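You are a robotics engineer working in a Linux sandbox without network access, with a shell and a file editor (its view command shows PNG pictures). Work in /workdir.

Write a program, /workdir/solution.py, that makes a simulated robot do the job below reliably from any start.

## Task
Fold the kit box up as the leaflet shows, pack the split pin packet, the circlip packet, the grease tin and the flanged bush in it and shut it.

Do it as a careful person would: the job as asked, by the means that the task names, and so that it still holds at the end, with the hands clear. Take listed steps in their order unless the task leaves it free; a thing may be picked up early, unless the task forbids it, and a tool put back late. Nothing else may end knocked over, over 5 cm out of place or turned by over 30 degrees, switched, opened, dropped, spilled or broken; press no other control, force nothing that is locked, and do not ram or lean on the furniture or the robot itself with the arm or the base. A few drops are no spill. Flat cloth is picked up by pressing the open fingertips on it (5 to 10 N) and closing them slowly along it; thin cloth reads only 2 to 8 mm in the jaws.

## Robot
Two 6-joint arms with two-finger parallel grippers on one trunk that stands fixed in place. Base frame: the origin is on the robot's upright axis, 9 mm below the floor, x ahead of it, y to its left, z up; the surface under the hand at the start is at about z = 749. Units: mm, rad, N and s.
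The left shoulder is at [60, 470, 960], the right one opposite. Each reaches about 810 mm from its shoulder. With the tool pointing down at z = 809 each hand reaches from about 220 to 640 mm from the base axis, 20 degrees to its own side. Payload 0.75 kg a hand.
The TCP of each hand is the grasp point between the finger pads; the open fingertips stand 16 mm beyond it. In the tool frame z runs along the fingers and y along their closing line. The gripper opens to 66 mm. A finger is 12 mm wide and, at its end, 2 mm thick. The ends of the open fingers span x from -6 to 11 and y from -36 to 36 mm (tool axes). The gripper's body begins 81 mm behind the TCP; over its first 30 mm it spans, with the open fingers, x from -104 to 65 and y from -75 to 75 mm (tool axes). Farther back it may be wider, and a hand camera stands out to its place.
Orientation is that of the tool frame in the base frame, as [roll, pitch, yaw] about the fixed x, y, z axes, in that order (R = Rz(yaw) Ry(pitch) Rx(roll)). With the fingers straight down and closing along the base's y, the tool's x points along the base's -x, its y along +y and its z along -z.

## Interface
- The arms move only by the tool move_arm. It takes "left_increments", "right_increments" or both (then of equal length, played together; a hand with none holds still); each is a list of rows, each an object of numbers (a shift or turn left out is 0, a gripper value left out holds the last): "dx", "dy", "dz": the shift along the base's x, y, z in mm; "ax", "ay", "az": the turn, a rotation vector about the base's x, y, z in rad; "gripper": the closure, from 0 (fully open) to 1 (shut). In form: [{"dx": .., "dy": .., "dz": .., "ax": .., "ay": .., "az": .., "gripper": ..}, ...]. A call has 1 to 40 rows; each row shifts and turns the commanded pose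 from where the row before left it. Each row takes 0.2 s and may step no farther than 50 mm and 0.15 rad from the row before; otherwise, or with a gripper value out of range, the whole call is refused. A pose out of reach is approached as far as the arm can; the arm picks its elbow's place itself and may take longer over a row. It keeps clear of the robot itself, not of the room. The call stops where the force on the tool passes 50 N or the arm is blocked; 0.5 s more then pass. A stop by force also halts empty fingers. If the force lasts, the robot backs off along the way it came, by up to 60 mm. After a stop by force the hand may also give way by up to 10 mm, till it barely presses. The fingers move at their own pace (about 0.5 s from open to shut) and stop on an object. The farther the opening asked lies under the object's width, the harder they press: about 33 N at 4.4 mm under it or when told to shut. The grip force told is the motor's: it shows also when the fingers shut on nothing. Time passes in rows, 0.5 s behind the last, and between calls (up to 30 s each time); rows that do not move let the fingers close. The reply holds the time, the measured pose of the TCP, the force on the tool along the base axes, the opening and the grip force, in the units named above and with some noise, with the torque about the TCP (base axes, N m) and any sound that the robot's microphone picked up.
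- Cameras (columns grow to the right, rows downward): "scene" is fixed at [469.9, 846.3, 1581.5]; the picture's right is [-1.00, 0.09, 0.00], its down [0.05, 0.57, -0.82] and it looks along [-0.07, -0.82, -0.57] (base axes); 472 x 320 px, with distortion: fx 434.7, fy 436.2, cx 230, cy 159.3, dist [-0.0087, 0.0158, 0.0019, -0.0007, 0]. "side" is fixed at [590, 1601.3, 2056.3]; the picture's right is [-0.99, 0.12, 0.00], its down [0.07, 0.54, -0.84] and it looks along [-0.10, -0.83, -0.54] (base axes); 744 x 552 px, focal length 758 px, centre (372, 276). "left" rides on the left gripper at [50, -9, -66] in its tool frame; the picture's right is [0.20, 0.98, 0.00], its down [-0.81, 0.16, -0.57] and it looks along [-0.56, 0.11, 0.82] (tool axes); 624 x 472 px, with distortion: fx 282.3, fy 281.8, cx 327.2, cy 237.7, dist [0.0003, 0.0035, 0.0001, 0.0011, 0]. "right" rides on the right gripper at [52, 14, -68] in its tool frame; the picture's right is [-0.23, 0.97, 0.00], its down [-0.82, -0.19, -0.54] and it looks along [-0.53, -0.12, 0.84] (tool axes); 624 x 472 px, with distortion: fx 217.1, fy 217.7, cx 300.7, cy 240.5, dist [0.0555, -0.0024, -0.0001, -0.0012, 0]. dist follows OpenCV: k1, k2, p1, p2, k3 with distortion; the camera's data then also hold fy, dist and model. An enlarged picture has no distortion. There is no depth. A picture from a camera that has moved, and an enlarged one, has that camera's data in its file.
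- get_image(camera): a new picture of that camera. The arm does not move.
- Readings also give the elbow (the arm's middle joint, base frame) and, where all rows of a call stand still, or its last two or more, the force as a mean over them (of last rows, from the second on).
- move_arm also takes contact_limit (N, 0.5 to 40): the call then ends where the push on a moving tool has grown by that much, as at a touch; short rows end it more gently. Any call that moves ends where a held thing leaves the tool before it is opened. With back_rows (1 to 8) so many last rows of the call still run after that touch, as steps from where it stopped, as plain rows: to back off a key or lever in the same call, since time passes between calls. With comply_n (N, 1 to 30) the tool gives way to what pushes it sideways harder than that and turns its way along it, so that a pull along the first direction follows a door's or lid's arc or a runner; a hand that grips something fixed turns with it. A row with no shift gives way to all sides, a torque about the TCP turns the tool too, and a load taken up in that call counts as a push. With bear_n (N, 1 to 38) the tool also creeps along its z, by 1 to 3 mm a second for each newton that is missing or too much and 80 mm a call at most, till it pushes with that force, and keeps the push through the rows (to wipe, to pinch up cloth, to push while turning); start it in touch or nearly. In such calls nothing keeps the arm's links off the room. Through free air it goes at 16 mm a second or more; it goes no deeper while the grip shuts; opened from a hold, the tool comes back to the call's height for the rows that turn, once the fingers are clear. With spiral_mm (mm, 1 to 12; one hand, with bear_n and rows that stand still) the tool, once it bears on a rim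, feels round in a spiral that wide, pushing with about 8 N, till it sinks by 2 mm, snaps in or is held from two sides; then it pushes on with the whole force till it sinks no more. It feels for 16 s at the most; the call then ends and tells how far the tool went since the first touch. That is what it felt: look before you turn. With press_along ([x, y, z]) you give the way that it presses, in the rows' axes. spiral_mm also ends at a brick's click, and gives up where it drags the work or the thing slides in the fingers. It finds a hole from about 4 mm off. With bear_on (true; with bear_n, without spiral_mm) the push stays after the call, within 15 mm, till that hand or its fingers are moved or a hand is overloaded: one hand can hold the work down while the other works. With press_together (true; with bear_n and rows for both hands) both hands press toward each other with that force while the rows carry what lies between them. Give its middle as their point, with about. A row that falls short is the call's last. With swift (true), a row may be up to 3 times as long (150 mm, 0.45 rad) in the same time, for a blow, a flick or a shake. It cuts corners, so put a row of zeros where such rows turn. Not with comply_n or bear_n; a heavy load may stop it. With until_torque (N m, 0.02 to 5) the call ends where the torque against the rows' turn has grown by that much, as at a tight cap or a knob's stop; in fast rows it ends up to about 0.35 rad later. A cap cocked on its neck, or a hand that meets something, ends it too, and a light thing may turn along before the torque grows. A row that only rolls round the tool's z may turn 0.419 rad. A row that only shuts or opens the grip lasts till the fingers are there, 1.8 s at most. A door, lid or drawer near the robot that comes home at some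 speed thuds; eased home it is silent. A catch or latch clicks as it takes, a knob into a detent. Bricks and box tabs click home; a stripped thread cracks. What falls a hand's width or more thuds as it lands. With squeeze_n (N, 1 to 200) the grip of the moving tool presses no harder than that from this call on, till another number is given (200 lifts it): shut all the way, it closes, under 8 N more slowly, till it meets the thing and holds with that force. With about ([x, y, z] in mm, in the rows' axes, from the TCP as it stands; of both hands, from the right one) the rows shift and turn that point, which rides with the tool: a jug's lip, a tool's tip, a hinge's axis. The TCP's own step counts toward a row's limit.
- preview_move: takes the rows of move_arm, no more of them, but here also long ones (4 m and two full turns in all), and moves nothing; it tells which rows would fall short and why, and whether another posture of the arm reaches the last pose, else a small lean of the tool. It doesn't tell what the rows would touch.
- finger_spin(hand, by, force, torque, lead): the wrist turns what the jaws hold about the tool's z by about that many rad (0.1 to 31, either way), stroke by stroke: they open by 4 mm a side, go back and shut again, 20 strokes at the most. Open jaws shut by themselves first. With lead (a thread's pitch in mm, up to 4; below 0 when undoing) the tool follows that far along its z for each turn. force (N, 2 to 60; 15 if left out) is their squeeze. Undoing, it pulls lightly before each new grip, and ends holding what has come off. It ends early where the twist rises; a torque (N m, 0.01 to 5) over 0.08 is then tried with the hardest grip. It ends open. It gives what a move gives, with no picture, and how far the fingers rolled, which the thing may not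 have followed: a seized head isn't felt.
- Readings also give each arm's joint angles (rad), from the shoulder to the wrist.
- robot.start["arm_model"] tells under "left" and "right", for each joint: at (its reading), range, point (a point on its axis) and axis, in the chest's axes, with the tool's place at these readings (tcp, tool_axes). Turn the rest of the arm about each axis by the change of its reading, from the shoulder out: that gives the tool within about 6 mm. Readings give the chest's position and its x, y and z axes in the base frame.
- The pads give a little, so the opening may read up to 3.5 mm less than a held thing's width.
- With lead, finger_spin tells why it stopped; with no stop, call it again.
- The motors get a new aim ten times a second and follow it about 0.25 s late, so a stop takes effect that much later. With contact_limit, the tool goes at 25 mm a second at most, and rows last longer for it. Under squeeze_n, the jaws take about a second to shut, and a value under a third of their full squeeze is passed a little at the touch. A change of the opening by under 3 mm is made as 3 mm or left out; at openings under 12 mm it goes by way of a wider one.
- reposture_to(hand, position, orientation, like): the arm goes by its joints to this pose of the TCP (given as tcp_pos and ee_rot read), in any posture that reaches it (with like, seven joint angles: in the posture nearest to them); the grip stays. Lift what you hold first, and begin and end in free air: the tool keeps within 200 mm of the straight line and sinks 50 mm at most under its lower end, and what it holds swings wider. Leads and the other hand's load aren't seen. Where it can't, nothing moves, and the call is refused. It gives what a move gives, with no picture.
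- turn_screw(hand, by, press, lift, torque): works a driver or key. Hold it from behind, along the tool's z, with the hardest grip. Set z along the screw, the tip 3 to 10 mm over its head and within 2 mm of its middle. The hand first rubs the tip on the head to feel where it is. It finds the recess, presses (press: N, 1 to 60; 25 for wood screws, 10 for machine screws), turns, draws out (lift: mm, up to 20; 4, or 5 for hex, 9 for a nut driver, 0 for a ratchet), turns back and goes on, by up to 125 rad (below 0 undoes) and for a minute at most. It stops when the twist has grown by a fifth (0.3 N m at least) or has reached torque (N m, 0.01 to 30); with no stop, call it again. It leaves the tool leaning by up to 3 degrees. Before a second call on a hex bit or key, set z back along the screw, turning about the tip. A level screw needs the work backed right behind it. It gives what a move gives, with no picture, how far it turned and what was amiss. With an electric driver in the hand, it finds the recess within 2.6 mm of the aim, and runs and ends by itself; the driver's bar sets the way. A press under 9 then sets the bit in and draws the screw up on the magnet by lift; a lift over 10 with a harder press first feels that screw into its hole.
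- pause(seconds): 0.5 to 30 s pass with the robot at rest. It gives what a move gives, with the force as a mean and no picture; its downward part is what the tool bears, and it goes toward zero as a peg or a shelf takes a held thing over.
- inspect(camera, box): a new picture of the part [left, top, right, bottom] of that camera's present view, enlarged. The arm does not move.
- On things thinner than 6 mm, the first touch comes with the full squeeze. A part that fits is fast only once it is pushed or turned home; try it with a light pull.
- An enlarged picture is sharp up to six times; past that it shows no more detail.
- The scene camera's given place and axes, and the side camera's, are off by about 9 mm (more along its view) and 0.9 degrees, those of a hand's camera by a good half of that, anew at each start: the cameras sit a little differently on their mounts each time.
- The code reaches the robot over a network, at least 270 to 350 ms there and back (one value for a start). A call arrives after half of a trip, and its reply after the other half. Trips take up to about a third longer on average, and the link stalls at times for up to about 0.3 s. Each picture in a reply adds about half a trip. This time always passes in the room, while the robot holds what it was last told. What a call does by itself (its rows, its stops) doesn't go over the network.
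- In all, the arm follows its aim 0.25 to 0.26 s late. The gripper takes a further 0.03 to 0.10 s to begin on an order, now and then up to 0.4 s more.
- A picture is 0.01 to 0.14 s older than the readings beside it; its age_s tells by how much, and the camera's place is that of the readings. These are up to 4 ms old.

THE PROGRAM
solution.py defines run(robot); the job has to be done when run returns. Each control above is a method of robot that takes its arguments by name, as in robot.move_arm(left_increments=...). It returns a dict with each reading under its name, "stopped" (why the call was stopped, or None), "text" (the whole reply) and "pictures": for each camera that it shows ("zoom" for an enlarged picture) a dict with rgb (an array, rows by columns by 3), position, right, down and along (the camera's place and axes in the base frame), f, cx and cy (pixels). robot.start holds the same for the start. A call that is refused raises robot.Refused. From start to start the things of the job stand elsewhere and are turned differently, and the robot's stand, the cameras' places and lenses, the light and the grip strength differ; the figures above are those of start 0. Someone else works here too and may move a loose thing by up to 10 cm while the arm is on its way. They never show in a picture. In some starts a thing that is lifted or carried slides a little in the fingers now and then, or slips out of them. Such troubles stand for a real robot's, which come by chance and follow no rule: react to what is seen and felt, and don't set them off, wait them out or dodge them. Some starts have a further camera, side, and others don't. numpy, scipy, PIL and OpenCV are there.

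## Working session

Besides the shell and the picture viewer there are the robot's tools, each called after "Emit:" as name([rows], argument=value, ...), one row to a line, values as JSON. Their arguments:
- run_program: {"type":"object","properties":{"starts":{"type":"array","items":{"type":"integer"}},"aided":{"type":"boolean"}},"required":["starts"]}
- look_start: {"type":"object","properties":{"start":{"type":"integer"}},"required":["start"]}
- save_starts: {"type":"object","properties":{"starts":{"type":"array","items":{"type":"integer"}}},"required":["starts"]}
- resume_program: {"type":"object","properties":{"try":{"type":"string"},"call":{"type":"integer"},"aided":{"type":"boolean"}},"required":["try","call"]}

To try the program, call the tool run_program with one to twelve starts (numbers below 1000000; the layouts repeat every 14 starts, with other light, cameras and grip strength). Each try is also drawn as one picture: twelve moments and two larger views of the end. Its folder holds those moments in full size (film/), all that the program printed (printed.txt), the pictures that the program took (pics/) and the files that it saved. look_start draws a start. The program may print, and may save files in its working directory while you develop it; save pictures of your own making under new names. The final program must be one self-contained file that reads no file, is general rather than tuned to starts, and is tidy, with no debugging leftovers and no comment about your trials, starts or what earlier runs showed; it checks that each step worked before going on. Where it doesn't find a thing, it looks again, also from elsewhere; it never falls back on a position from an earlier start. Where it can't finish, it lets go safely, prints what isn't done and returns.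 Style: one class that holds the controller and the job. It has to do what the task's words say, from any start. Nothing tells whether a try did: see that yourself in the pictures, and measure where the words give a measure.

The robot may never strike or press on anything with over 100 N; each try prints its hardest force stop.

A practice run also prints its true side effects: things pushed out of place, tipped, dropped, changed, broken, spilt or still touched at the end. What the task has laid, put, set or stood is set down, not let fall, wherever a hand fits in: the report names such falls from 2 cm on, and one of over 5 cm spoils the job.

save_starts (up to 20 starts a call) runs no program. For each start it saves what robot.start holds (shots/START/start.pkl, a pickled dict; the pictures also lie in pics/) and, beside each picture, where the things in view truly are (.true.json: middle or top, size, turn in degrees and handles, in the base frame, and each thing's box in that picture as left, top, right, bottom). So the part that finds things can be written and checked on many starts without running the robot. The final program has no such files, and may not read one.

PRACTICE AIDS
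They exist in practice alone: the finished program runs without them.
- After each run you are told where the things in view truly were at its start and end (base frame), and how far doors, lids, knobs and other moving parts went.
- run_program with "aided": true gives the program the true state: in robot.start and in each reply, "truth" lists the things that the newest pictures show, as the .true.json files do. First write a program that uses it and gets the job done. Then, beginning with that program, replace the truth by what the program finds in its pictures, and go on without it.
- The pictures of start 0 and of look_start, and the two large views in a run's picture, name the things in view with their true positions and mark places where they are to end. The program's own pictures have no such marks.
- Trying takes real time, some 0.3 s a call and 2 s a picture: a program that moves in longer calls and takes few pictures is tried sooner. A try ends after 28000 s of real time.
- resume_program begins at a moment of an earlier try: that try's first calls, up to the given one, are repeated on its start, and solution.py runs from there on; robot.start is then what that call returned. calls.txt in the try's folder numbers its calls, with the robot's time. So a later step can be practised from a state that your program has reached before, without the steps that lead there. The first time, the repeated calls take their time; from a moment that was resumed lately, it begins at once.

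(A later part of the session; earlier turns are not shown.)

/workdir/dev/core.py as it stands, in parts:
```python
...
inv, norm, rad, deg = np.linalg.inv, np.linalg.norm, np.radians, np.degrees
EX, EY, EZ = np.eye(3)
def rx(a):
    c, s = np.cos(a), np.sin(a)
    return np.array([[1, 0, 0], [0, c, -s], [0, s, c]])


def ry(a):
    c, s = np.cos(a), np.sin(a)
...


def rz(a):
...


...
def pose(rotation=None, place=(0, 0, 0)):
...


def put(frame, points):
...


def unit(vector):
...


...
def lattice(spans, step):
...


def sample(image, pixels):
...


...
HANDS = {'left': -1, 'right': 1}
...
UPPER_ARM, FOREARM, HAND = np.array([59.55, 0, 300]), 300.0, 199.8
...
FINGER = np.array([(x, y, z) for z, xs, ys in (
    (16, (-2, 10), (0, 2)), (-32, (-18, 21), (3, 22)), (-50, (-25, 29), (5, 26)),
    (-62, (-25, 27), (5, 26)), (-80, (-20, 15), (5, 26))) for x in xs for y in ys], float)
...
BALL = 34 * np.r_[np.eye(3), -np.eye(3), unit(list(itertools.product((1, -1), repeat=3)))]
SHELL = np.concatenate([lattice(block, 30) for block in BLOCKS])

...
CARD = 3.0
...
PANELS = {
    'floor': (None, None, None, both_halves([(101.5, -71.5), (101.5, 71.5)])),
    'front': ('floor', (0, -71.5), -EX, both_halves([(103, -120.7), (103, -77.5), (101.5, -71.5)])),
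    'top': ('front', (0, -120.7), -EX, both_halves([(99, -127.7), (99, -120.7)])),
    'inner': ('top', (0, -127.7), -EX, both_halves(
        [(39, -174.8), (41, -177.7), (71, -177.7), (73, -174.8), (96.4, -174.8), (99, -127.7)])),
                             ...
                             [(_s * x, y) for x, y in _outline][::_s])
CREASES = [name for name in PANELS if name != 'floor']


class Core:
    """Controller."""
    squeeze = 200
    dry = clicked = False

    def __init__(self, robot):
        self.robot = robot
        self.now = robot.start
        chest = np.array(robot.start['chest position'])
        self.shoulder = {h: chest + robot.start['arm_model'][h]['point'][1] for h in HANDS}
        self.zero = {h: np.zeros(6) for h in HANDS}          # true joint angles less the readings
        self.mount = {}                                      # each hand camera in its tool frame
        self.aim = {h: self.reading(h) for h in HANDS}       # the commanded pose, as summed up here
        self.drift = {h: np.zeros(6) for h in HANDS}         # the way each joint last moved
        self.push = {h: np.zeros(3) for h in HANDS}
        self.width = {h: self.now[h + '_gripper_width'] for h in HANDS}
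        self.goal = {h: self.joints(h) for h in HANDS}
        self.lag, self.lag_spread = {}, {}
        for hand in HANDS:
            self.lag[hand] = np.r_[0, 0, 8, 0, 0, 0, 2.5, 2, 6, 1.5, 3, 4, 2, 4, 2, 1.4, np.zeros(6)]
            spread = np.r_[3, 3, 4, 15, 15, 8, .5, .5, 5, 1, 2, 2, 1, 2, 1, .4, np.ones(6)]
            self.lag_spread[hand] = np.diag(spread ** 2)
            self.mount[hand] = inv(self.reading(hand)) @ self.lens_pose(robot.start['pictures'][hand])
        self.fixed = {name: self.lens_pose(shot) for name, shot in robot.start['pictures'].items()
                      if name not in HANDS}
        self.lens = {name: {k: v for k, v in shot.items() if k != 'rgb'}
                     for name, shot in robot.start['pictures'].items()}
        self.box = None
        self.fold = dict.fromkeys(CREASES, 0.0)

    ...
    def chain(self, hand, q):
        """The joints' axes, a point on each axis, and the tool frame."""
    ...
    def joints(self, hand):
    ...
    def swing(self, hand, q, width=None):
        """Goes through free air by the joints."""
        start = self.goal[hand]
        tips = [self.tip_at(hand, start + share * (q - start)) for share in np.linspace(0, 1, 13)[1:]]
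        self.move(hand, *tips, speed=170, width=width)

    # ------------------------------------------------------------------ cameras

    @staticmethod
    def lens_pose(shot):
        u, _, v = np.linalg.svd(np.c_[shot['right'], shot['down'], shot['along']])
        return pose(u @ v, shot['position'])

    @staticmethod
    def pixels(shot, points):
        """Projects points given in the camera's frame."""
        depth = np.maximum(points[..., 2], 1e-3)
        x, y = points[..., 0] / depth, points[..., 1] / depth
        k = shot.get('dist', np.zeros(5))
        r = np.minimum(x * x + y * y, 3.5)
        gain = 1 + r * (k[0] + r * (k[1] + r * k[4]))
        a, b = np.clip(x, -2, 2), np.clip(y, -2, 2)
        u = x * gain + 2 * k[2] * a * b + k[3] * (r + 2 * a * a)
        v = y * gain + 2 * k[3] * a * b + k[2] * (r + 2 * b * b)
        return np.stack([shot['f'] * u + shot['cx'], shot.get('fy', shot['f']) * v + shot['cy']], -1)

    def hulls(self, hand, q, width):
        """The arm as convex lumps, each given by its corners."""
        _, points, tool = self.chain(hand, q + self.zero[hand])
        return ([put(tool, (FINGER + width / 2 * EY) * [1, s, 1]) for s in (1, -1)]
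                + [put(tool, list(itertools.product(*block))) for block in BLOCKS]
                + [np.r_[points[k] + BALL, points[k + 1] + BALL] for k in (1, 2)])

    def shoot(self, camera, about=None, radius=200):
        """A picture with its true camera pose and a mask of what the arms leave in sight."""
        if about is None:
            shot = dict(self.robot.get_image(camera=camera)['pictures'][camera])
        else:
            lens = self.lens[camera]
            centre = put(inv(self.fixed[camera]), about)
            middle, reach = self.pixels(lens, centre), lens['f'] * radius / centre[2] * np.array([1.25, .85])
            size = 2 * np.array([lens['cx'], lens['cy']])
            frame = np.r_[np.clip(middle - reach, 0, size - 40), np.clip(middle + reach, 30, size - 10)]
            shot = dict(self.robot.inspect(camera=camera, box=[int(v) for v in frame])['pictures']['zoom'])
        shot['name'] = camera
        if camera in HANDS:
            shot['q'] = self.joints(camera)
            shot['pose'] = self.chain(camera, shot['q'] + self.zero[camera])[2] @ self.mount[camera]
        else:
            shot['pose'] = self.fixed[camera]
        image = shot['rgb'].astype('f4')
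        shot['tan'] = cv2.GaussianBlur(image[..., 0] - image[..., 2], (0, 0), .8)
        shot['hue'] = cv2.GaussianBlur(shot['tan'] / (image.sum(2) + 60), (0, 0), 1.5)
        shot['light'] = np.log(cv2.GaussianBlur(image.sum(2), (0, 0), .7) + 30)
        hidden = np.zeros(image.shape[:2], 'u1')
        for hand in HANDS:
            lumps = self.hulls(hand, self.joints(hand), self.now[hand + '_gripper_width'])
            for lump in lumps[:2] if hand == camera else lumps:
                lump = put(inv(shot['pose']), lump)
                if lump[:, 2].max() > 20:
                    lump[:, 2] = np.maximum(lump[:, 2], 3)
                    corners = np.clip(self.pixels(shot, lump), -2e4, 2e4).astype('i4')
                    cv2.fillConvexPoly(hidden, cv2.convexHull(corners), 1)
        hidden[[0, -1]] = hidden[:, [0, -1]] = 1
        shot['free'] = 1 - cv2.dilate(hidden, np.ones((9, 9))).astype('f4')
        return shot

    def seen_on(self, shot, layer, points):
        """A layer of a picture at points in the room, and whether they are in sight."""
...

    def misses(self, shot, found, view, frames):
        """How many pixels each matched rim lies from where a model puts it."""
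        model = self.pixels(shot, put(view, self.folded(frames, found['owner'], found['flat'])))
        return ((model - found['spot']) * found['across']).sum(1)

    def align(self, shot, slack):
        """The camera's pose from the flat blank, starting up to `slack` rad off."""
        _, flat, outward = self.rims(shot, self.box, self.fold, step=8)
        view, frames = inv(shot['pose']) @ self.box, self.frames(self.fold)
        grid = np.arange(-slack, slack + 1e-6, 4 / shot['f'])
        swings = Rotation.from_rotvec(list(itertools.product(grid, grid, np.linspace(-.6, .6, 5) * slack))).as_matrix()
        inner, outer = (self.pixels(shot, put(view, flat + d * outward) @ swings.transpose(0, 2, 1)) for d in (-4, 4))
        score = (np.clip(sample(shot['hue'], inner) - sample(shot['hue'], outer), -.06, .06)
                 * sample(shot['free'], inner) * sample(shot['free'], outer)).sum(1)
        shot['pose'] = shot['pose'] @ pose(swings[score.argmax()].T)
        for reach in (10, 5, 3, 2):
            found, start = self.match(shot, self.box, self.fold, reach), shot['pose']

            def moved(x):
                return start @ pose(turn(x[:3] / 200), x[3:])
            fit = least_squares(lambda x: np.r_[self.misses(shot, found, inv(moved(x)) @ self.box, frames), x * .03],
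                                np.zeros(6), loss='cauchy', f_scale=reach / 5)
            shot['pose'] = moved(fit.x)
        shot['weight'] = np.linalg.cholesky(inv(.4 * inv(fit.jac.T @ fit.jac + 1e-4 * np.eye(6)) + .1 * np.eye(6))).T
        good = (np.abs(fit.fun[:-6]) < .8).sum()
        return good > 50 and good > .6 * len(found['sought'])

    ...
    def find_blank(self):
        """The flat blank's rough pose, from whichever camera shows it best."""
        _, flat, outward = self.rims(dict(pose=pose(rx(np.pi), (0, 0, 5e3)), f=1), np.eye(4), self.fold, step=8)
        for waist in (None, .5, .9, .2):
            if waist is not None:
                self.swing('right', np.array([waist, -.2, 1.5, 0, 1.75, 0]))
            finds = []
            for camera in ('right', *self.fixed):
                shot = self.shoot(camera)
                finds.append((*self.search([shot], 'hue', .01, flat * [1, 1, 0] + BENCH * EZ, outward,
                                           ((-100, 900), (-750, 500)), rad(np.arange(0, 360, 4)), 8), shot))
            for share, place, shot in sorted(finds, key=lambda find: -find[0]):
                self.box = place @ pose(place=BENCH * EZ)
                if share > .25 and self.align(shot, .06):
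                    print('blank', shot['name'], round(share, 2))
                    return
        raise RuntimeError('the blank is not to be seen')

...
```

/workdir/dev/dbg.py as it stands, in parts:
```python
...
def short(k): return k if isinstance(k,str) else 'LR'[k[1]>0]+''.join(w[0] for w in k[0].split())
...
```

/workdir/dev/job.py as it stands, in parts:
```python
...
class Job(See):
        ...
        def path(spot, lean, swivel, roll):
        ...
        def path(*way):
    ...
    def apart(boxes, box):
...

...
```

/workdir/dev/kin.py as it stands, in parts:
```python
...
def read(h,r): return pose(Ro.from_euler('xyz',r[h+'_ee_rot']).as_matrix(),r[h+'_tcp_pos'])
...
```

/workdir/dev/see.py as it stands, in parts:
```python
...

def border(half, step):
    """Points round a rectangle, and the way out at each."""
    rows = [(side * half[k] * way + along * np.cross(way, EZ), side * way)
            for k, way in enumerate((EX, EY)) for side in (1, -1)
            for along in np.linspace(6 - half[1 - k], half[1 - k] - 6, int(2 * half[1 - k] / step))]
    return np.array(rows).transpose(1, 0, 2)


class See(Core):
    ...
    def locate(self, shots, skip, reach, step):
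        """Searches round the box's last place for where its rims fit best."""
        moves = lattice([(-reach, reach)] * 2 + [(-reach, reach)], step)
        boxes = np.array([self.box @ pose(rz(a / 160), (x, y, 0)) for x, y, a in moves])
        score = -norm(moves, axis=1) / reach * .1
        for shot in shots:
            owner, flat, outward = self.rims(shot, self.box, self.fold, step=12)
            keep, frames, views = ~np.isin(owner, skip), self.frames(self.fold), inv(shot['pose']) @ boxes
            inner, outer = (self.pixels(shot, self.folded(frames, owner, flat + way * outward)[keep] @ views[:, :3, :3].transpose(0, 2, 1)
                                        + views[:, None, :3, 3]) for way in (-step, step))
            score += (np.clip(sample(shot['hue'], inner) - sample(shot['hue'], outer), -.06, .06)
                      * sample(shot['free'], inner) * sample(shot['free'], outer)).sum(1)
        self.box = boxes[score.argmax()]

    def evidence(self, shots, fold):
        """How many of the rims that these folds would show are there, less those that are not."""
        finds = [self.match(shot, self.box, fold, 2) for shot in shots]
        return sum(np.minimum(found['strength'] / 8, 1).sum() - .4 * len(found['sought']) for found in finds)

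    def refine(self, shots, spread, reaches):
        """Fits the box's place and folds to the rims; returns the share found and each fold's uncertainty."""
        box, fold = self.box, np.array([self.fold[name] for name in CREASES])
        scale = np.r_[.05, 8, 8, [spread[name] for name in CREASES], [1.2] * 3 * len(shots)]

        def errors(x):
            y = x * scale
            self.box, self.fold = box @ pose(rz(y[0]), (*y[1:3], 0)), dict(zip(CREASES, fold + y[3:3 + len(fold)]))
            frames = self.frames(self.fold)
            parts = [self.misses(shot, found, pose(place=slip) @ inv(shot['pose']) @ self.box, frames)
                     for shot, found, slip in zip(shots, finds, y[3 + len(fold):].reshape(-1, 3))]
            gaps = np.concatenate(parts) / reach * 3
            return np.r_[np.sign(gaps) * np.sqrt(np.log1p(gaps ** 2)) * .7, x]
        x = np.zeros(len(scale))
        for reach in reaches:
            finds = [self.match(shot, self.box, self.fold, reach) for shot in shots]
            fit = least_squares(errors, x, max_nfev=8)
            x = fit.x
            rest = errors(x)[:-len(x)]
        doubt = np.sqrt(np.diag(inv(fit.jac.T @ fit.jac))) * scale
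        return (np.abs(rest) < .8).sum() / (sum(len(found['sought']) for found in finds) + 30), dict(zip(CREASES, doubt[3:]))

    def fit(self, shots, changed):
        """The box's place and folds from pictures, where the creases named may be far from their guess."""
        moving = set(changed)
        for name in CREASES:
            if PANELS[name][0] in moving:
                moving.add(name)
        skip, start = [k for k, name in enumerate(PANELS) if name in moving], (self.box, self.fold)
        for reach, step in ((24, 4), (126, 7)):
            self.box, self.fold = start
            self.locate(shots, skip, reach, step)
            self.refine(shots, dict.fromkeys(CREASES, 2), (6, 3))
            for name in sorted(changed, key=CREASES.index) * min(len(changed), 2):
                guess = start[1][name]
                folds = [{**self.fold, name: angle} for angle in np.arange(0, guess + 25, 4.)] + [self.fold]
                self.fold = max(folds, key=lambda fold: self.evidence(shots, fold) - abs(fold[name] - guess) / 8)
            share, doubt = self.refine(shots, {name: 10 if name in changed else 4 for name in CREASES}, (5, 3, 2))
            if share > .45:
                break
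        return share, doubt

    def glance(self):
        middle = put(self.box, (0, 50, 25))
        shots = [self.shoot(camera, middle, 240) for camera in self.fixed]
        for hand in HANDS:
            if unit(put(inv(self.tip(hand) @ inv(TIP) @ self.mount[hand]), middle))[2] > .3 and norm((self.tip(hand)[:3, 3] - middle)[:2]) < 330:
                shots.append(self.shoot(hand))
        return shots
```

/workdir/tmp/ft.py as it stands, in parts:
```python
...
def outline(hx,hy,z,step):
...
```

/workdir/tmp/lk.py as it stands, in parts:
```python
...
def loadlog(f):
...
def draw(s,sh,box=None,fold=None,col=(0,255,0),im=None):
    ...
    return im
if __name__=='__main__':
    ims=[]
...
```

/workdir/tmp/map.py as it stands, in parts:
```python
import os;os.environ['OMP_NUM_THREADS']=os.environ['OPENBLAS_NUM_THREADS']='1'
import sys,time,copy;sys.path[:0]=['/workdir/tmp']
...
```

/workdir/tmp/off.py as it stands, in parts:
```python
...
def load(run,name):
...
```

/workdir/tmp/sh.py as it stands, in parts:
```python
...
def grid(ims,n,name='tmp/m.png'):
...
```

View /workdir/tmp/m.png

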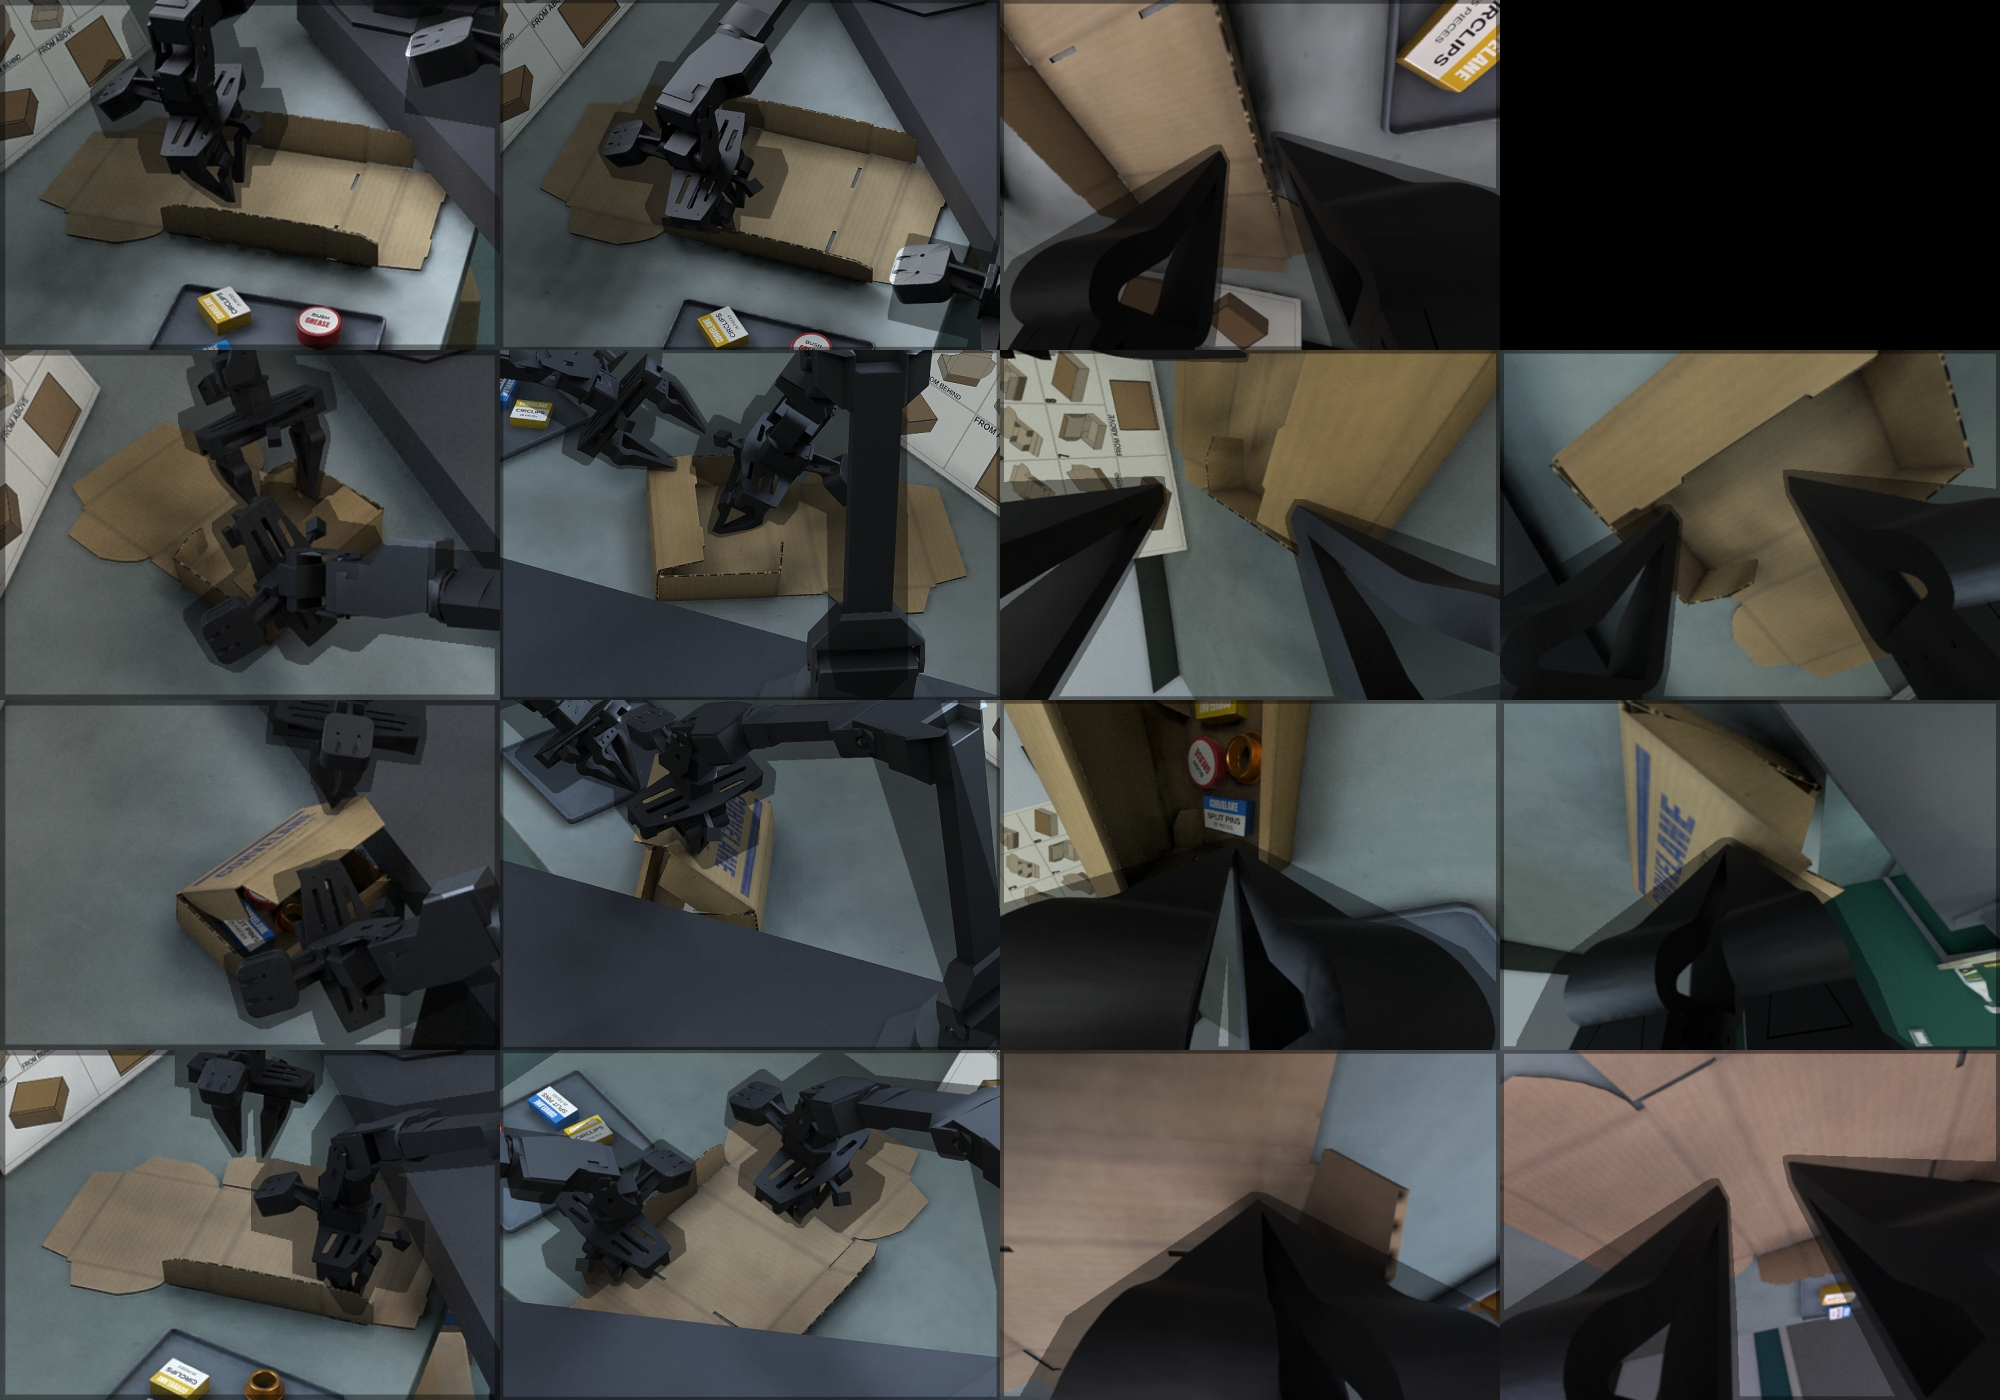

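```bash
cd /workdir; cat > tmp/pl.py <<'E'
from lk import *
ims=[]
for n in (2,5,8):
    st=pickle.load(open(f'/workdir/shots/{n}/start.pkl','rb'))
    for c in ('side','scene')[:1+(n==5)]:
        if c not in st['pictures']: continue
        sh=st['pictures'][c];P=Core.lens_pose(sh);im=np.clip(sh['rgb']*1.6,0,255).astype('u1')
        C=np.array(list(itertools.product((-110,165),(-580,580),(790,833))),float)
        for a,b in itertools.combinations(C,2):
            if (a!=b).sum()==1:
                p=Core.pixels(sh,put(inv(P),np.linspace(a,b,20)));cv2.polylines(im,[p.astype('i4')],False,(0,255,0),1)
        ims.append(cv2.resize(im,(560,410)))
grid(ims,2)
E
python3 tmp/pl.py
```

```text
(no output)
```

View /workdir/tmp/m.png

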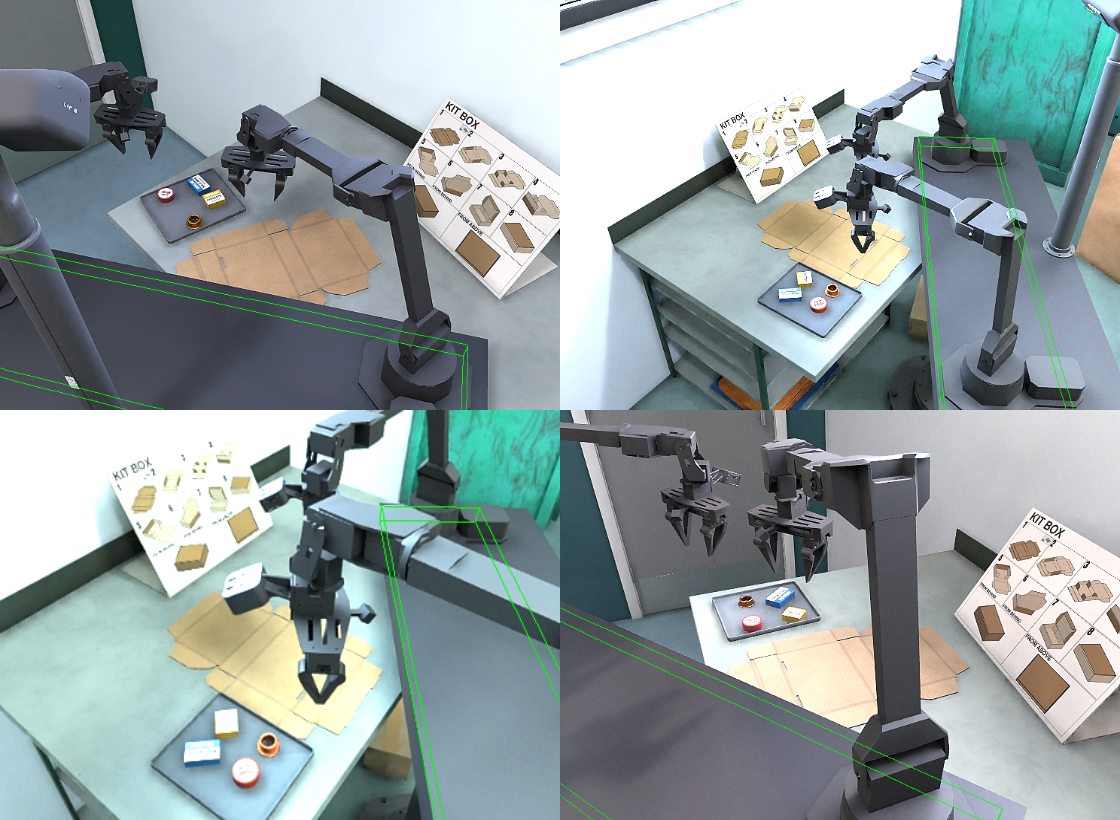

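```bash
cd /workdir; cp dev/core.py tmp/core_v2.py; cp dev/see.py tmp/see_v2.py; cp dev/job.py tmp/job_v2.py; python3 - <<'E'
import re
s=open('dev/core.py').read()
s=s.replace("""CREASES = [name for name in PANELS if name != 'floor']
""","""CREASES = [name for name in PANELS if name != 'floor']


def rim_points():
    \"\"\"Points round each panel: its number, the place, the way out, and the number of the panel creased there.\"\"\"
    for number, (name, panel) in enumerate(PANELS.items()):
        ring = np.pad(panel[3], ((0, 0), (0, 1)))
        for a, b in zip(ring, np.roll(ring, -1, 0)):
            length, way = norm(b - a), unit(b - a)
            out = np.cross(way, EZ)
            crease = sum(k for k, (parent, point, axis, _) in enumerate(PANELS.values())
                         if k and (parent == name or k == number) and abs(axis @ way) > .99 and abs((a[:2] - point) @ out[:2]) < 1)
            for along in np.linspace(2.5, length - 2.5, int(length / 5) + 1) if length > 8 else ():
                yield number, a + along * way, out, crease


RIMS = [np.array(column) for column in zip(*rim_points())]
BOUNDS = np.array([np.resize(ConvexHull(panel[3]).equations, (8, 3)) for panel in PANELS.values()])
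""")
s=s.replace("""SHELL = np.concatenate""","""PLATFORM = lattice([(-200, 184), (-620, 620), (772, 838)], 2000)
SHELL = np.concatenate""")
a=s.index("    @staticmethod\n    def hits(");b=s.index("    def misses(")
s=s[:a]+'''    @staticmethod
    def hits(frames, eye, points):
        """How far along each ray from the eye (1 at its point) the card is first met."""
        back = inv(list(frames.values()))[:, :3].astype('f4')
        start, rays = back @ np.r_[eye, 1][:, None].astype('f4'), back[..., :3] @ (points - eye).T.astype('f4')
        share = (np.clip(start[:, 2:], 0, CARD) - start[:, 2:]) / (rays[:, 2:] + 1e-9)
        bounds = BOUNDS.astype('f4')
        inside = (bounds[..., :2] @ (start + share * rays)[:, :2] < .5 - bounds[..., 2:]).all(1)
        return np.where(inside & (share[:, 0] > 0), share[:, 0], np.inf).min(0)

    def rims(self, shot, box, fold, skip=1):
        """Where a face of the card should be seen to end: panel, flat point, way out, and if no card lies behind."""
        frames, eye = self.frames(fold), put(inv(box), shot['pose'][:3, 3])
        owner, flat, outward, crease = (column[::skip] for column in RIMS)
        sight = (inv(list(frames.values())) @ np.r_[eye, 1])[owner, :3] - flat
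        flat, far = flat + CARD * (sight[:, 2:] > 0) * EZ, norm(sight, axis=1)
        local = put(inv(shot['pose']) @ box, self.folded(frames, owner, flat))
        keep = (np.abs(sight[:, 2]) > .15 * far) & (local[:, 2] > .48 * far) & (np.r_[90, list(fold.values())][crease] > 15)
        cut = (crease == 0) & (CARD * (sight * outward).sum(1) * shot['f'] > 1.5 * far ** 2)
        owner, flat, outward, far, cut = owner[keep], flat[keep], outward[keep], far[keep], cut[keep]
        probes = np.concatenate([self.folded(frames, owner, flat + way * outward) for way in (-2, 0, 3, 7)])
        behind = (self.hits(frames, eye, probes).reshape(4, -1) - 1) * far
        alone = np.isinf(behind[2:]).all(0)
        keep = (behind[:2] > -2).all(0) & (cut | (behind[2:] > 10).all(0))
        return owner[keep], flat[keep], outward[keep], alone[keep]

    @staticmethod
    def folded(frames, owner, flat):
        stack = np.array(list(frames.values()))[owner]
        return np.einsum('nij,nj->ni', stack[:, :3, :3], flat) + stack[:, :3, 3]

    def match(self, shot, box, fold, reach, skip=1):
        """Looks across each expected rim, `reach` pixels either way, for the end of the face's colour."""
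        owner, flat, outward, alone = self.rims(shot, box, fold, skip)
        frames, view = self.frames(fold), inv(shot['pose']) @ box
        spot, ahead, beyond = self.pixels(shot, put(view, [self.folded(frames, owner, flat + way)
                                                           for way in (0, outward @ rz(np.pi / 2), outward)]))
        across = unit((ahead - spot)[:, ::-1] * [1, -1])
        across *= np.sign((across * (beyond - spot)).sum(1))[:, None]
        steps = np.arange(-reach - 1, reach + 1.1, .5)
        line = spot[:, None] + across[:, None] * steps[:, None]
        tan = sample(shot['tan'], line)
        fall = (tan[:, :-2] - tan[:, 2:]) * (sample(shot['free'], line)[:, 1:-1] > .99)
        fall = np.where(alone[:, None], fall, np.maximum(fall, -.6 * fall))
        peak = (fall * (1 - .5 * (steps[1:-1] / (reach + 1)) ** 2))[:, 1:-1].argmax(1) + 1
        a, b, c = (fall[np.arange(len(spot)), peak + k] for k in (-1, 0, 1))
        shift = steps[peak + 1] + np.clip(.25 * (a - c) / np.minimum(a - 2 * b + c, -1e-6), -.5, .5)
        sought = sample(shot['free'], spot) > .99
        found = sought & (b > 3) & (b >= a) & (b >= c)
        return dict(owner=owner[found], flat=flat[found], across=across[found], sought=owner[sought], strength=b[found],
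                    spot=(spot + across * shift[:, None])[found])

'''+s[b:]
s=s.replace("_, flat, outward = self.rims(shot, self.box, self.fold, step=8)","_, flat, outward, _ = self.rims(shot, self.box, self.fold, 2)")
s=s.replace("_, flat, outward = self.rims(dict(pose=pose(rx(np.pi), (0, 0, 5e3)), f=1), np.eye(4), self.fold, step=8)","_, flat, outward, _ = self.rims(dict(pose=pose(rx(np.pi), (0, 0, 5e3)), f=1), np.eye(4), self.fold)")
a=s.index("        hidden = np.zeros(image.shape[:2], 'u1')");b=s.index("        hidden[[0, -1]]")
s=s[:a]+"""        hidden, lumps = np.zeros(image.shape[:2], 'u1'), [PLATFORM] * (camera not in HANDS)
        for hand in HANDS:
            lumps += self.hulls(hand, self.joints(hand), self.now[hand + '_gripper_width'])[:2 if hand == camera else None]
        for lump in lumps:
            lump = put(inv(shot['pose']), lump)
            if lump[:, 2].max() > 20:
                lump[:, 2] = np.maximum(lump[:, 2], 3)
                corners = np.clip(self.pixels(shot, lump), -2e4, 2e4).astype('i4')
                cv2.fillConvexPoly(hidden, cv2.convexHull(corners), 1)
"""+s[b:]
s=s.replace("+ [np.r_[points[k] + BALL, points[k + 1] + BALL] for k in (1, 2)])","+ [np.r_[points[2] + BALL, points[3] + BALL], np.r_[points[1] + 1.6 * BALL, points[2] + BALL, crank + BALL]])")
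s=s.replace("""        _, points, tool = self.chain(hand, q + self.zero[hand])
        return ([put(tool, (FINGER""","""        _, points, tool = self.chain(hand, q + self.zero[hand])
        crank = points[1] + rz(q[0]) @ ry(q[1]) @ (UPPER_ARM * EZ)
        return ([put(tool, (FINGER""")
open('dev/core.py','w').write(s)
s=open('dev/see.py').read()
s=s.replace("owner, flat, outward = self.rims(shot, self.box, self.fold, step=12)\n            keep, frames, views = ~np.isin(owner, skip)","owner, flat, outward, alone = self.rims(shot, self.box, self.fold, 2)\n            keep, frames, views = alone & ~np.isin(owner, skip)")
a=s.index("    def evidence(");b=s.index("    def refine(")
s=s[:a]+'''    def shadow(self, shot, fold):
        """The card's outline in a picture of a quarter of the size."""
        mask, view = np.zeros(shot['free'][::4, ::4].shape, 'u1'), inv(shot['pose']) @ self.box
        spots = self.pixels(shot, put(view, self.folded(self.frames(fold), *CORNERS)))
        for ring in np.clip(4 * spots, -1e5, 1e5).astype('i4').reshape(len(PANELS), -1, 2):
            cv2.fillConvexPoly(mask, cv2.convexHull(ring), 1, shift=4)
        return mask > 0

    def tint(self, shot):
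        """For each pixel of that size: its area in square cm, counted against the card where it lacks the card's colour."""
        hue, free, inside = shot['hue'][::4, ::4], shot['free'][::4, ::4] > .99, self.shadow(shot, self.fold)
        if min((free & inside).sum(), (free & ~inside).sum()) < 200:
            return 0 * hue
        card, ground = np.percentile(hue[free & inside], 60), np.percentile(hue[free & ~inside], 40)
        area = (.4 * norm(shot['pose'][:3, 3] - put(self.box, (0, 0, 25))) / shot['f']) ** 2
        return free * min(area, .2) * np.clip((4 * hue - 2 * card - 2 * ground) / max(card - ground, .06), -1, 1)

    def evidence(self, shots, fold):
        """How well the pictures bear these folds out, by the card's rims and its outline."""
        finds = [self.match(shot, self.box, fold, 2.5, 2) for shot in shots]
        return sum(2 * np.minimum(found['strength'] / 8, 1).sum() - .7 * len(found['sought'])
                   + .5 * shot['tint'][self.shadow(shot, fold)].sum() for shot, found in zip(shots, finds))

'''+s[b:]
a=s.index("        for reach, step in ((24, 4), (126, 7)):");b=s.index("    def glance(")
s=s[:a]+'''        for reach, step in ((24, 4), (126, 7)):
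            self.box, self.fold = start
            self.locate(shots, skip, reach, step)
            self.refine(shots, dict.fromkeys(CREASES, .5), (6, 3))
            for shot in shots:
                shot['tint'] = self.tint(shot)
            for name in sorted(changed, key=CREASES.index) + CREASES:
                guess, rate = start[1][name], .12 if name in changed else .3
                angles = {self.fold[name], *np.arange(0, max(guess + 25, 30 * (name in changed)), 5 if name in changed else 8.)}
                self.fold = max(({**self.fold, name: angle} for angle in angles),
                                key=lambda fold: self.evidence(shots, fold) - rate * min(abs(fold[name] - guess), 30)
                                - 4 * (name not in changed and fold[name] != self.fold[name]))
            loose = [name for name in CREASES if name in changed or abs(self.fold[name] - start[1][name]) > 3]
            share, doubt = self.refine(shots, {name: 8 if name in loose else 1 for name in CREASES}, (5, 3, 2))
            if share > .35:
                break
        self.fold = {name: angle * (angle > 3.5) for name, angle in self.fold.items()}
        return share, doubt

'''+s[b:]
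s=s.replace('''

def border(''','''CORNERS = (np.repeat(range(len(PANELS)), 12),
           np.concatenate([np.c_[np.resize(panel[3], (12, 2)), [CARD / 2] * 12] for panel in PANELS.values()]))


def border(''',1)
open('dev/see.py','w').write(s)
E
sed -n 1,12p dev/see.py
cat > tmp/ev.py <<'E'
import os;os.environ['OMP_NUM_THREADS']=os.environ['OPENBLAS_NUM_THREADS']='1'
from lk import *
from multiprocessing import Pool
cv2.setNumThreads(1)
def prep(f):
    s,d=loadlog(f)
    if os.environ.get('NOSIDE'): d['shots']=[x for x in d['shots'] if x['name']!='side']
    for x in d['shots']:
        if x['name'] not in HANDS and '/075' in f:
            L=put(inv(x['pose']),PLATFORM);L[:,2]=np.maximum(L[:,2],3);cv2.fillConvexPoly(x['free'],cv2.convexHull(np.clip(s.pixels(x,L),-2e4,2e4).astype('i4')),0)
    return s,d
def one(f):
    s,d=prep(f);t=time.time();g=dict(s.fold);share,doubt=s.fit(d['shots'],list(d['expect']));t=time.time()-t
    e=None if d['B'] is None else s.apart(d['B'],s.box)
    return f,share,e,{k:(s.fold[k],v,g[k],k in d['expect'],doubt[k]) for k,v in d['F'].items()},t
if __name__=='__main__':
    fs=sys.argv[1:];LIM=float(os.environ.get('LIM',6))
    with Pool(2) as p: R=p.map(one,fs,1)
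    n=0
    for f,share,e,F,t in R:
        bad=[f"{short(k)}{'*'*c} {a:.0f}/{v:.0f}(g{g:.0f})" for k,(a,v,g,c,db) in F.items() if abs(a-v)>LIM];n+=len(bad)
        if bad or (e or 0)>3: print(f.split('start')[1].replace('/log_',' ')[:-9],'%.2f'%share,'e%.0f'%(e or 0),*bad)
    print('bad',n,'of',sum(len(r[3]) for r in R),'time %.1f'%np.mean([r[4] for r in R]),'share',np.percentile([r[1] for r in R],[5,50]).round(2),'pose',np.percentile([r[2] for r in R if r[2]],[50,90]))
E
ls runs/075*/log_0[0-8]*look.pkl | wc -l; time python3 tmp/ev.py runs/075*/log_0[0-8]*look.pkl
```

```text
from core import *

TRAY = np.array([93.0, 112.0, 13.0])                   # half its sides along the rim, and the rim's height
TRAY_FLOOR, PART_HEIGHT = 3.5, 17.5
LEAFLET = np.array([210.0, 155.0, 265.0])              # half its width, and its top edge from its foot
CORNERS = (np.repeat(range(len(PANELS)), 12),
           np.concatenate([np.c_[np.resize(panel[3], (12, 2)), [CARD / 2] * 12] for panel in PANELS.values()]))


def border(half, step):
    """Points round a rectangle, and the way out at each."""
    rows = [(side * half[k] * way + along * np.cross(way, EZ), side * way)
76
114 0138 0.78 e1 Rfe 0/-21(g0)
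117 0434 0.49 e0 Lfe 79/111(g79) Rfe 79/112(g79)
117 0447 0.54 e0 Rfe 112/81(g112) inner 0/9(g11) Lfe 111/81(g111)
117 0472 0.47 e0 Lfe 81/111(g81) top* 72/65(g70) Rfe 81/110(g81) front* 86/92(g88)
117 0486 0.61 e1 Rs 80/90(g83) top* 40/70(g72)
117 0509 0.51 e0 top 32/95(g72) inner 110/84(g110) front 102/89(g90)
117 0546 0.49 e0 top 104/95(g95)
117 0594 0.48 e1 Lw 82/101(g101)
117 0624 0.44 e1 top 83/95(g95)
117 0645 0.48 e1 top 95/86(g95) inner 84/93(g84)
117 0658 0.51 e1 top 70/86(g86)
117 0841 0.26 e5 flap* 32/49(g38) Rbe* 96/104(g90)
117 0852 0.32 e1 flap 49/77(g49) top 72/82(g86) Rbe 104/90(g104)
117 0863 0.46 e1 top 73/82(g86)
117 0877 0.43 e1 lid 40/29(g41) flap 22/53(g76)
117 0898 0.40 e0 Rw 18/78(g74)
120 0178 0.66 e1 Ls 51/80(g80)
120 0191 0.52 e1 Lbe* 72/80(g80)
120 0208 0.62 e1 Lbe 64/80(g82)
120 0233 0.62 e0 Ls 50/82(g81)
120 0250 0.60 e1 Lbe 32/80(g80)
120 0297 0.56 e1 Lbe 32/80(g80)
120 0306 0.50 e1 top 7/1(g5)
120 0336 0.60 e1 top 7/1(g5)
bad 38 of 748 time 1.5 share [0.44 0.57] pose [0.47 1.11]
real	1m0.179s
user	1m53.016s
sys	0m4.372s
```

```bash
cd /workdir; cat > tmp/ev1.py <<'E'
from ev import *
f=sys.argv[1];s,d=prep(f);T={**s.fold,**d['F']};s.fit(d['shots'],list(d['expect']));ims=[]
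for x in d['shots']:
    o=x['name']
    for F in (s.fold,T):
        m=s.match(x,s.box,F,2.5,2);o+=' | n%d f%.0f t%.0f'%(len(m['sought']),np.minimum(m['strength']/8,1).sum(),x['tint'][s.shadow(x,F)].sum())
    print(o);im=np.clip(x['rgb']*1.4,0,255).astype('u1');ims.append(cv2.resize(draw(s,x,fold=T,im=draw(s,x,col=(255,0,0),im=im)),(560,400),interpolation=cv2.INTER_AREA))
grid(ims[:int(sys.argv[2]) if len(sys.argv)>2 else 4],2)
E
python3 tmp/ev1.py runs/075_start120/log_0178_look.pkl;python3 tmp/ev1.py runs/075_start120/log_0250_look.pkl 2
```

```text
scene | n147 f77 t328 | n148 f86 t329
scene | n180 f112 t427 | n189 f93 t426Traceback (most recent call last):
  File "/workdir/tmp/ev1.py", line 7, in <module>
    print(o);im=np.clip(x['rgb']*1.4,0,255).astype('u1');ims.append(cv2.resize(draw(s,x,fold=T,im=draw(s,x,col=(255,0,0),im=im)),(560,400),interpolation=cv2.INTER_AREA))
                                                                                                  ~~~~^^^^^^^^^^^^^^^^^^^^^^^^^
  File "/workdir/tmp/lk.py", line 10, in draw
    o,fl,_=s.rims(sh,box,fold,step=4)[:3]
           ~~~~~~^^^^^^^^^^^^^^^^^^^^
TypeError: Core.rims() got an unexpected keyword argument 'step'
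Traceback (most recent call last):
  File "/workdir/tmp/ev1.py", line 7, in <module>
    print(o);im=np.clip(x['rgb']*1.4,0,255).astype('u1');ims.append(cv2.resize(draw(s,x,fold=T,im=draw(s,x,col=(255,0,0),im=im)),(560,400),interpolation=cv2.INTER_AREA))
                                                                                                  ~~~~^^^^^^^^^^^^^^^^^^^^^^^^^
  File "/workdir/tmp/lk.py", line 10, in draw
    o,fl,_=s.rims(sh,box,fold,step=4)[:3]
           ~~~~~~^^^^^^^^^^^^^^^^^^^^
TypeError: Core.rims() got an unexpected keyword argument 'step'
```

View /workdir/tmp/m.png

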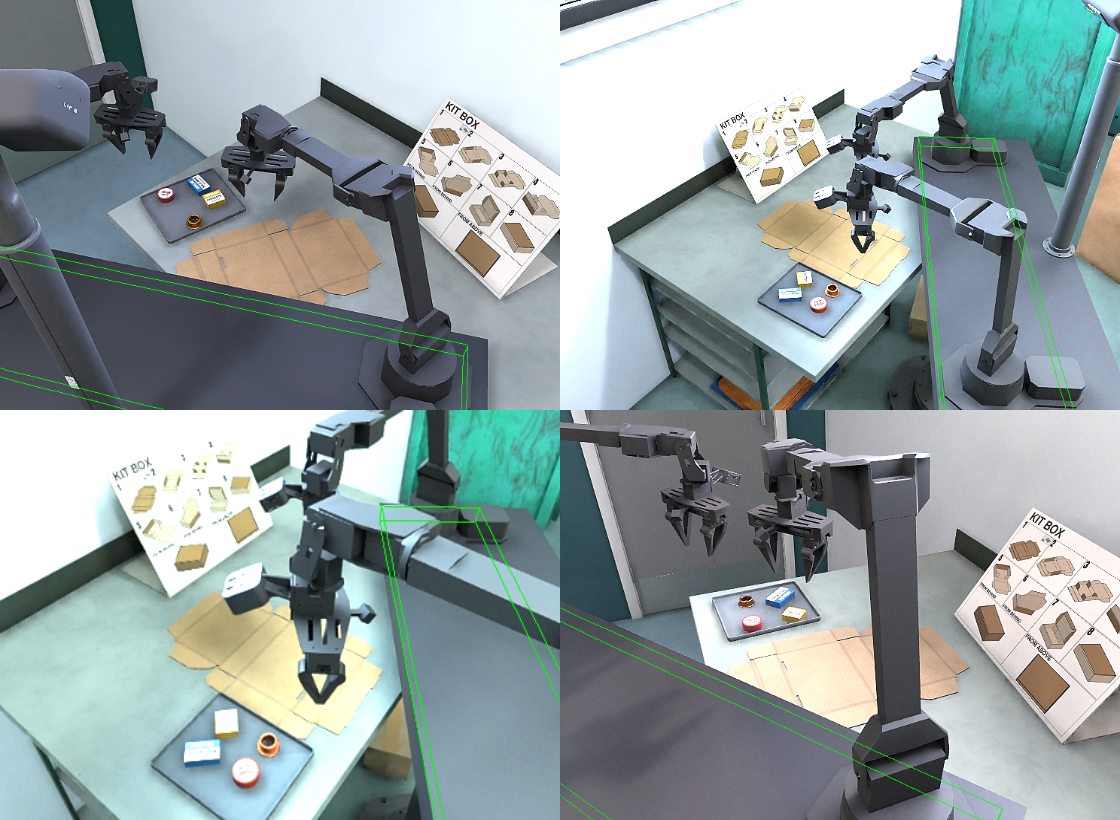

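```bash
cd /workdir; sed -i 's/,step=4)\[:3\]/)[:3]/' tmp/lk.py; python3 tmp/ev1.py runs/075_start120/log_0178_look.pkl && python3 tmp/ev1.py runs/075_start120/log_0250_look.pkl 2
```

```text
scene | n147 f77 t328 | n148 f86 t329
side | n96 f78 t564 | n149 f81 t568
left | n2 f0 t0 | n2 f1 t0
right | n58 f43 t732 | n51 f37 t734
scene | n180 f112 t427 | n189 f93 t426
side | n176 f105 t747 | n187 f76 t745
right | n49 f20 t575 | n49 f21 t577
```

View /workdir/tmp/m.png

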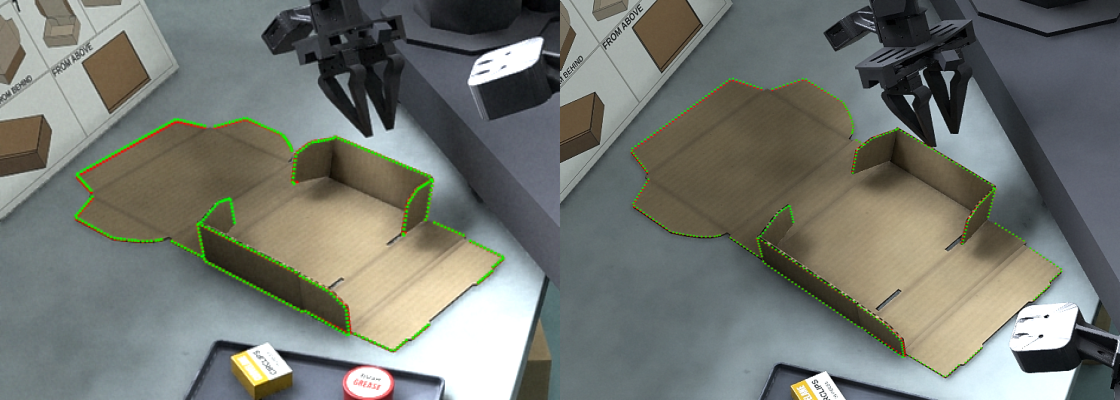

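```bash
cd /workdir; python3 - <<'E'
s=open('dev/core.py').read()
a=s.index("        tan = sample(shot['tan'], line)\n");b=s.index("        peak = (fall")
s=s[:a]+"""        tan, light, free = (sample(shot[layer], line) for layer in ('tan', 'light', 'free'))
        shade = np.abs(light[:, :-2] - light[:, 2:])
        fall = np.maximum(tan[:, :-2] - tan[:, 2:], 10 * shade / np.hypot(shade, .12)) * (free[:, 1:-1] > .99)
"""+s[b:]
s=s.replace("owner, flat, outward, alone = self.rims(shot, box, fold, skip)","owner, flat, outward, _ = self.rims(shot, box, fold, skip)")
open('dev/core.py','w').write(s)
E
python3 tmp/ev.py runs/075*/log_0[0-8]*look.pkl
```

```text
114 0138 0.83 e1 Rfe 0/-21(g0)
114 0212 0.57 e0 Rbe* 96/0(g80) Rs 72/29(g75)
117 0434 0.56 e0 Lfe 79/111(g79) Rfe 79/112(g79)
117 0447 0.64 e0 Lfe 111/81(g111)
117 0472 0.55 e1 Lfe 81/111(g81) Rfe 81/110(g81)
117 0509 0.57 e1 top 73/95(g72) inner 110/84(g110)
117 0594 0.61 e1 top 83/95(g96)
117 0645 0.39 e4 top 95/86(g95) inner 84/93(g84)
117 0687 0.58 e1 top 97/83(g86)
117 0793 0.56 e1 top 95/82(g86)
117 0841 0.26 e5 flap* 35/49(g38) Lw 84/101(g98) Rbe* 90/104(g90)
117 0852 0.48 e1 flap 48/77(g49) Rbe 104/90(g104)
117 0863 0.54 e1 top 65/82(g86)
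117 0877 0.45 e1 lid 40/29(g41) flap 22/53(g76)
120 0306 0.58 e1 top 7/1(g5)
bad 24 of 748 time 1.6 share [0.49 0.65] pose [0.55 1.09]
```

```bash
cd /workdir; sed -n '/^STEP 10/,/^STEP 11/p' runs/075_start117/full.txt | grep choose; python3 - <<'E'
import sys;sys.path[:0]=['tmp']
from lk import *
for n in (582,594,624,645,658,687,710,793):
    d=pickle.load(open(f'runs/075_start117/log_{n:04d}_look.pkl','rb'));print(n,{short(k):round(v) for k,v in d['F'].items() if short(k) in('Rw','Lw','back','lid','flap')})
E
```

```text
   choose r (('side', -1), 0, 1, 0)  18
   choose l ((-100, -20, 50.7), 45, -30, 90) limits 16
   choose r (-1, 0, 0)  18
   choose r (-1, 25, 0, 10) limits 18
   choose r (('side', -1), 0, 1, 0)  18
   choose l ((-100, 0, 50.7), 45, -30, 90)  18
   choose r (-1, 0, -10, 10) limits 17
582 {'Lw': 101, 'lid': 0, 'flap': 1, 'back': 0, 'Rw': 96}
594 {'back': 0, 'Lw': 101}
624 {'flap': 28, 'lid': 0, 'Lw': 101, 'Rw': 96}
645 {'flap': 49, 'Lw': 101, 'lid': 10, 'back': 20}
658 {'back': 20, 'Lw': 101}
687 {'flap': 49, 'lid': 12, 'Lw': 101, 'Rw': 76}
710 {'back': 27}
793 {'back': 27}
```

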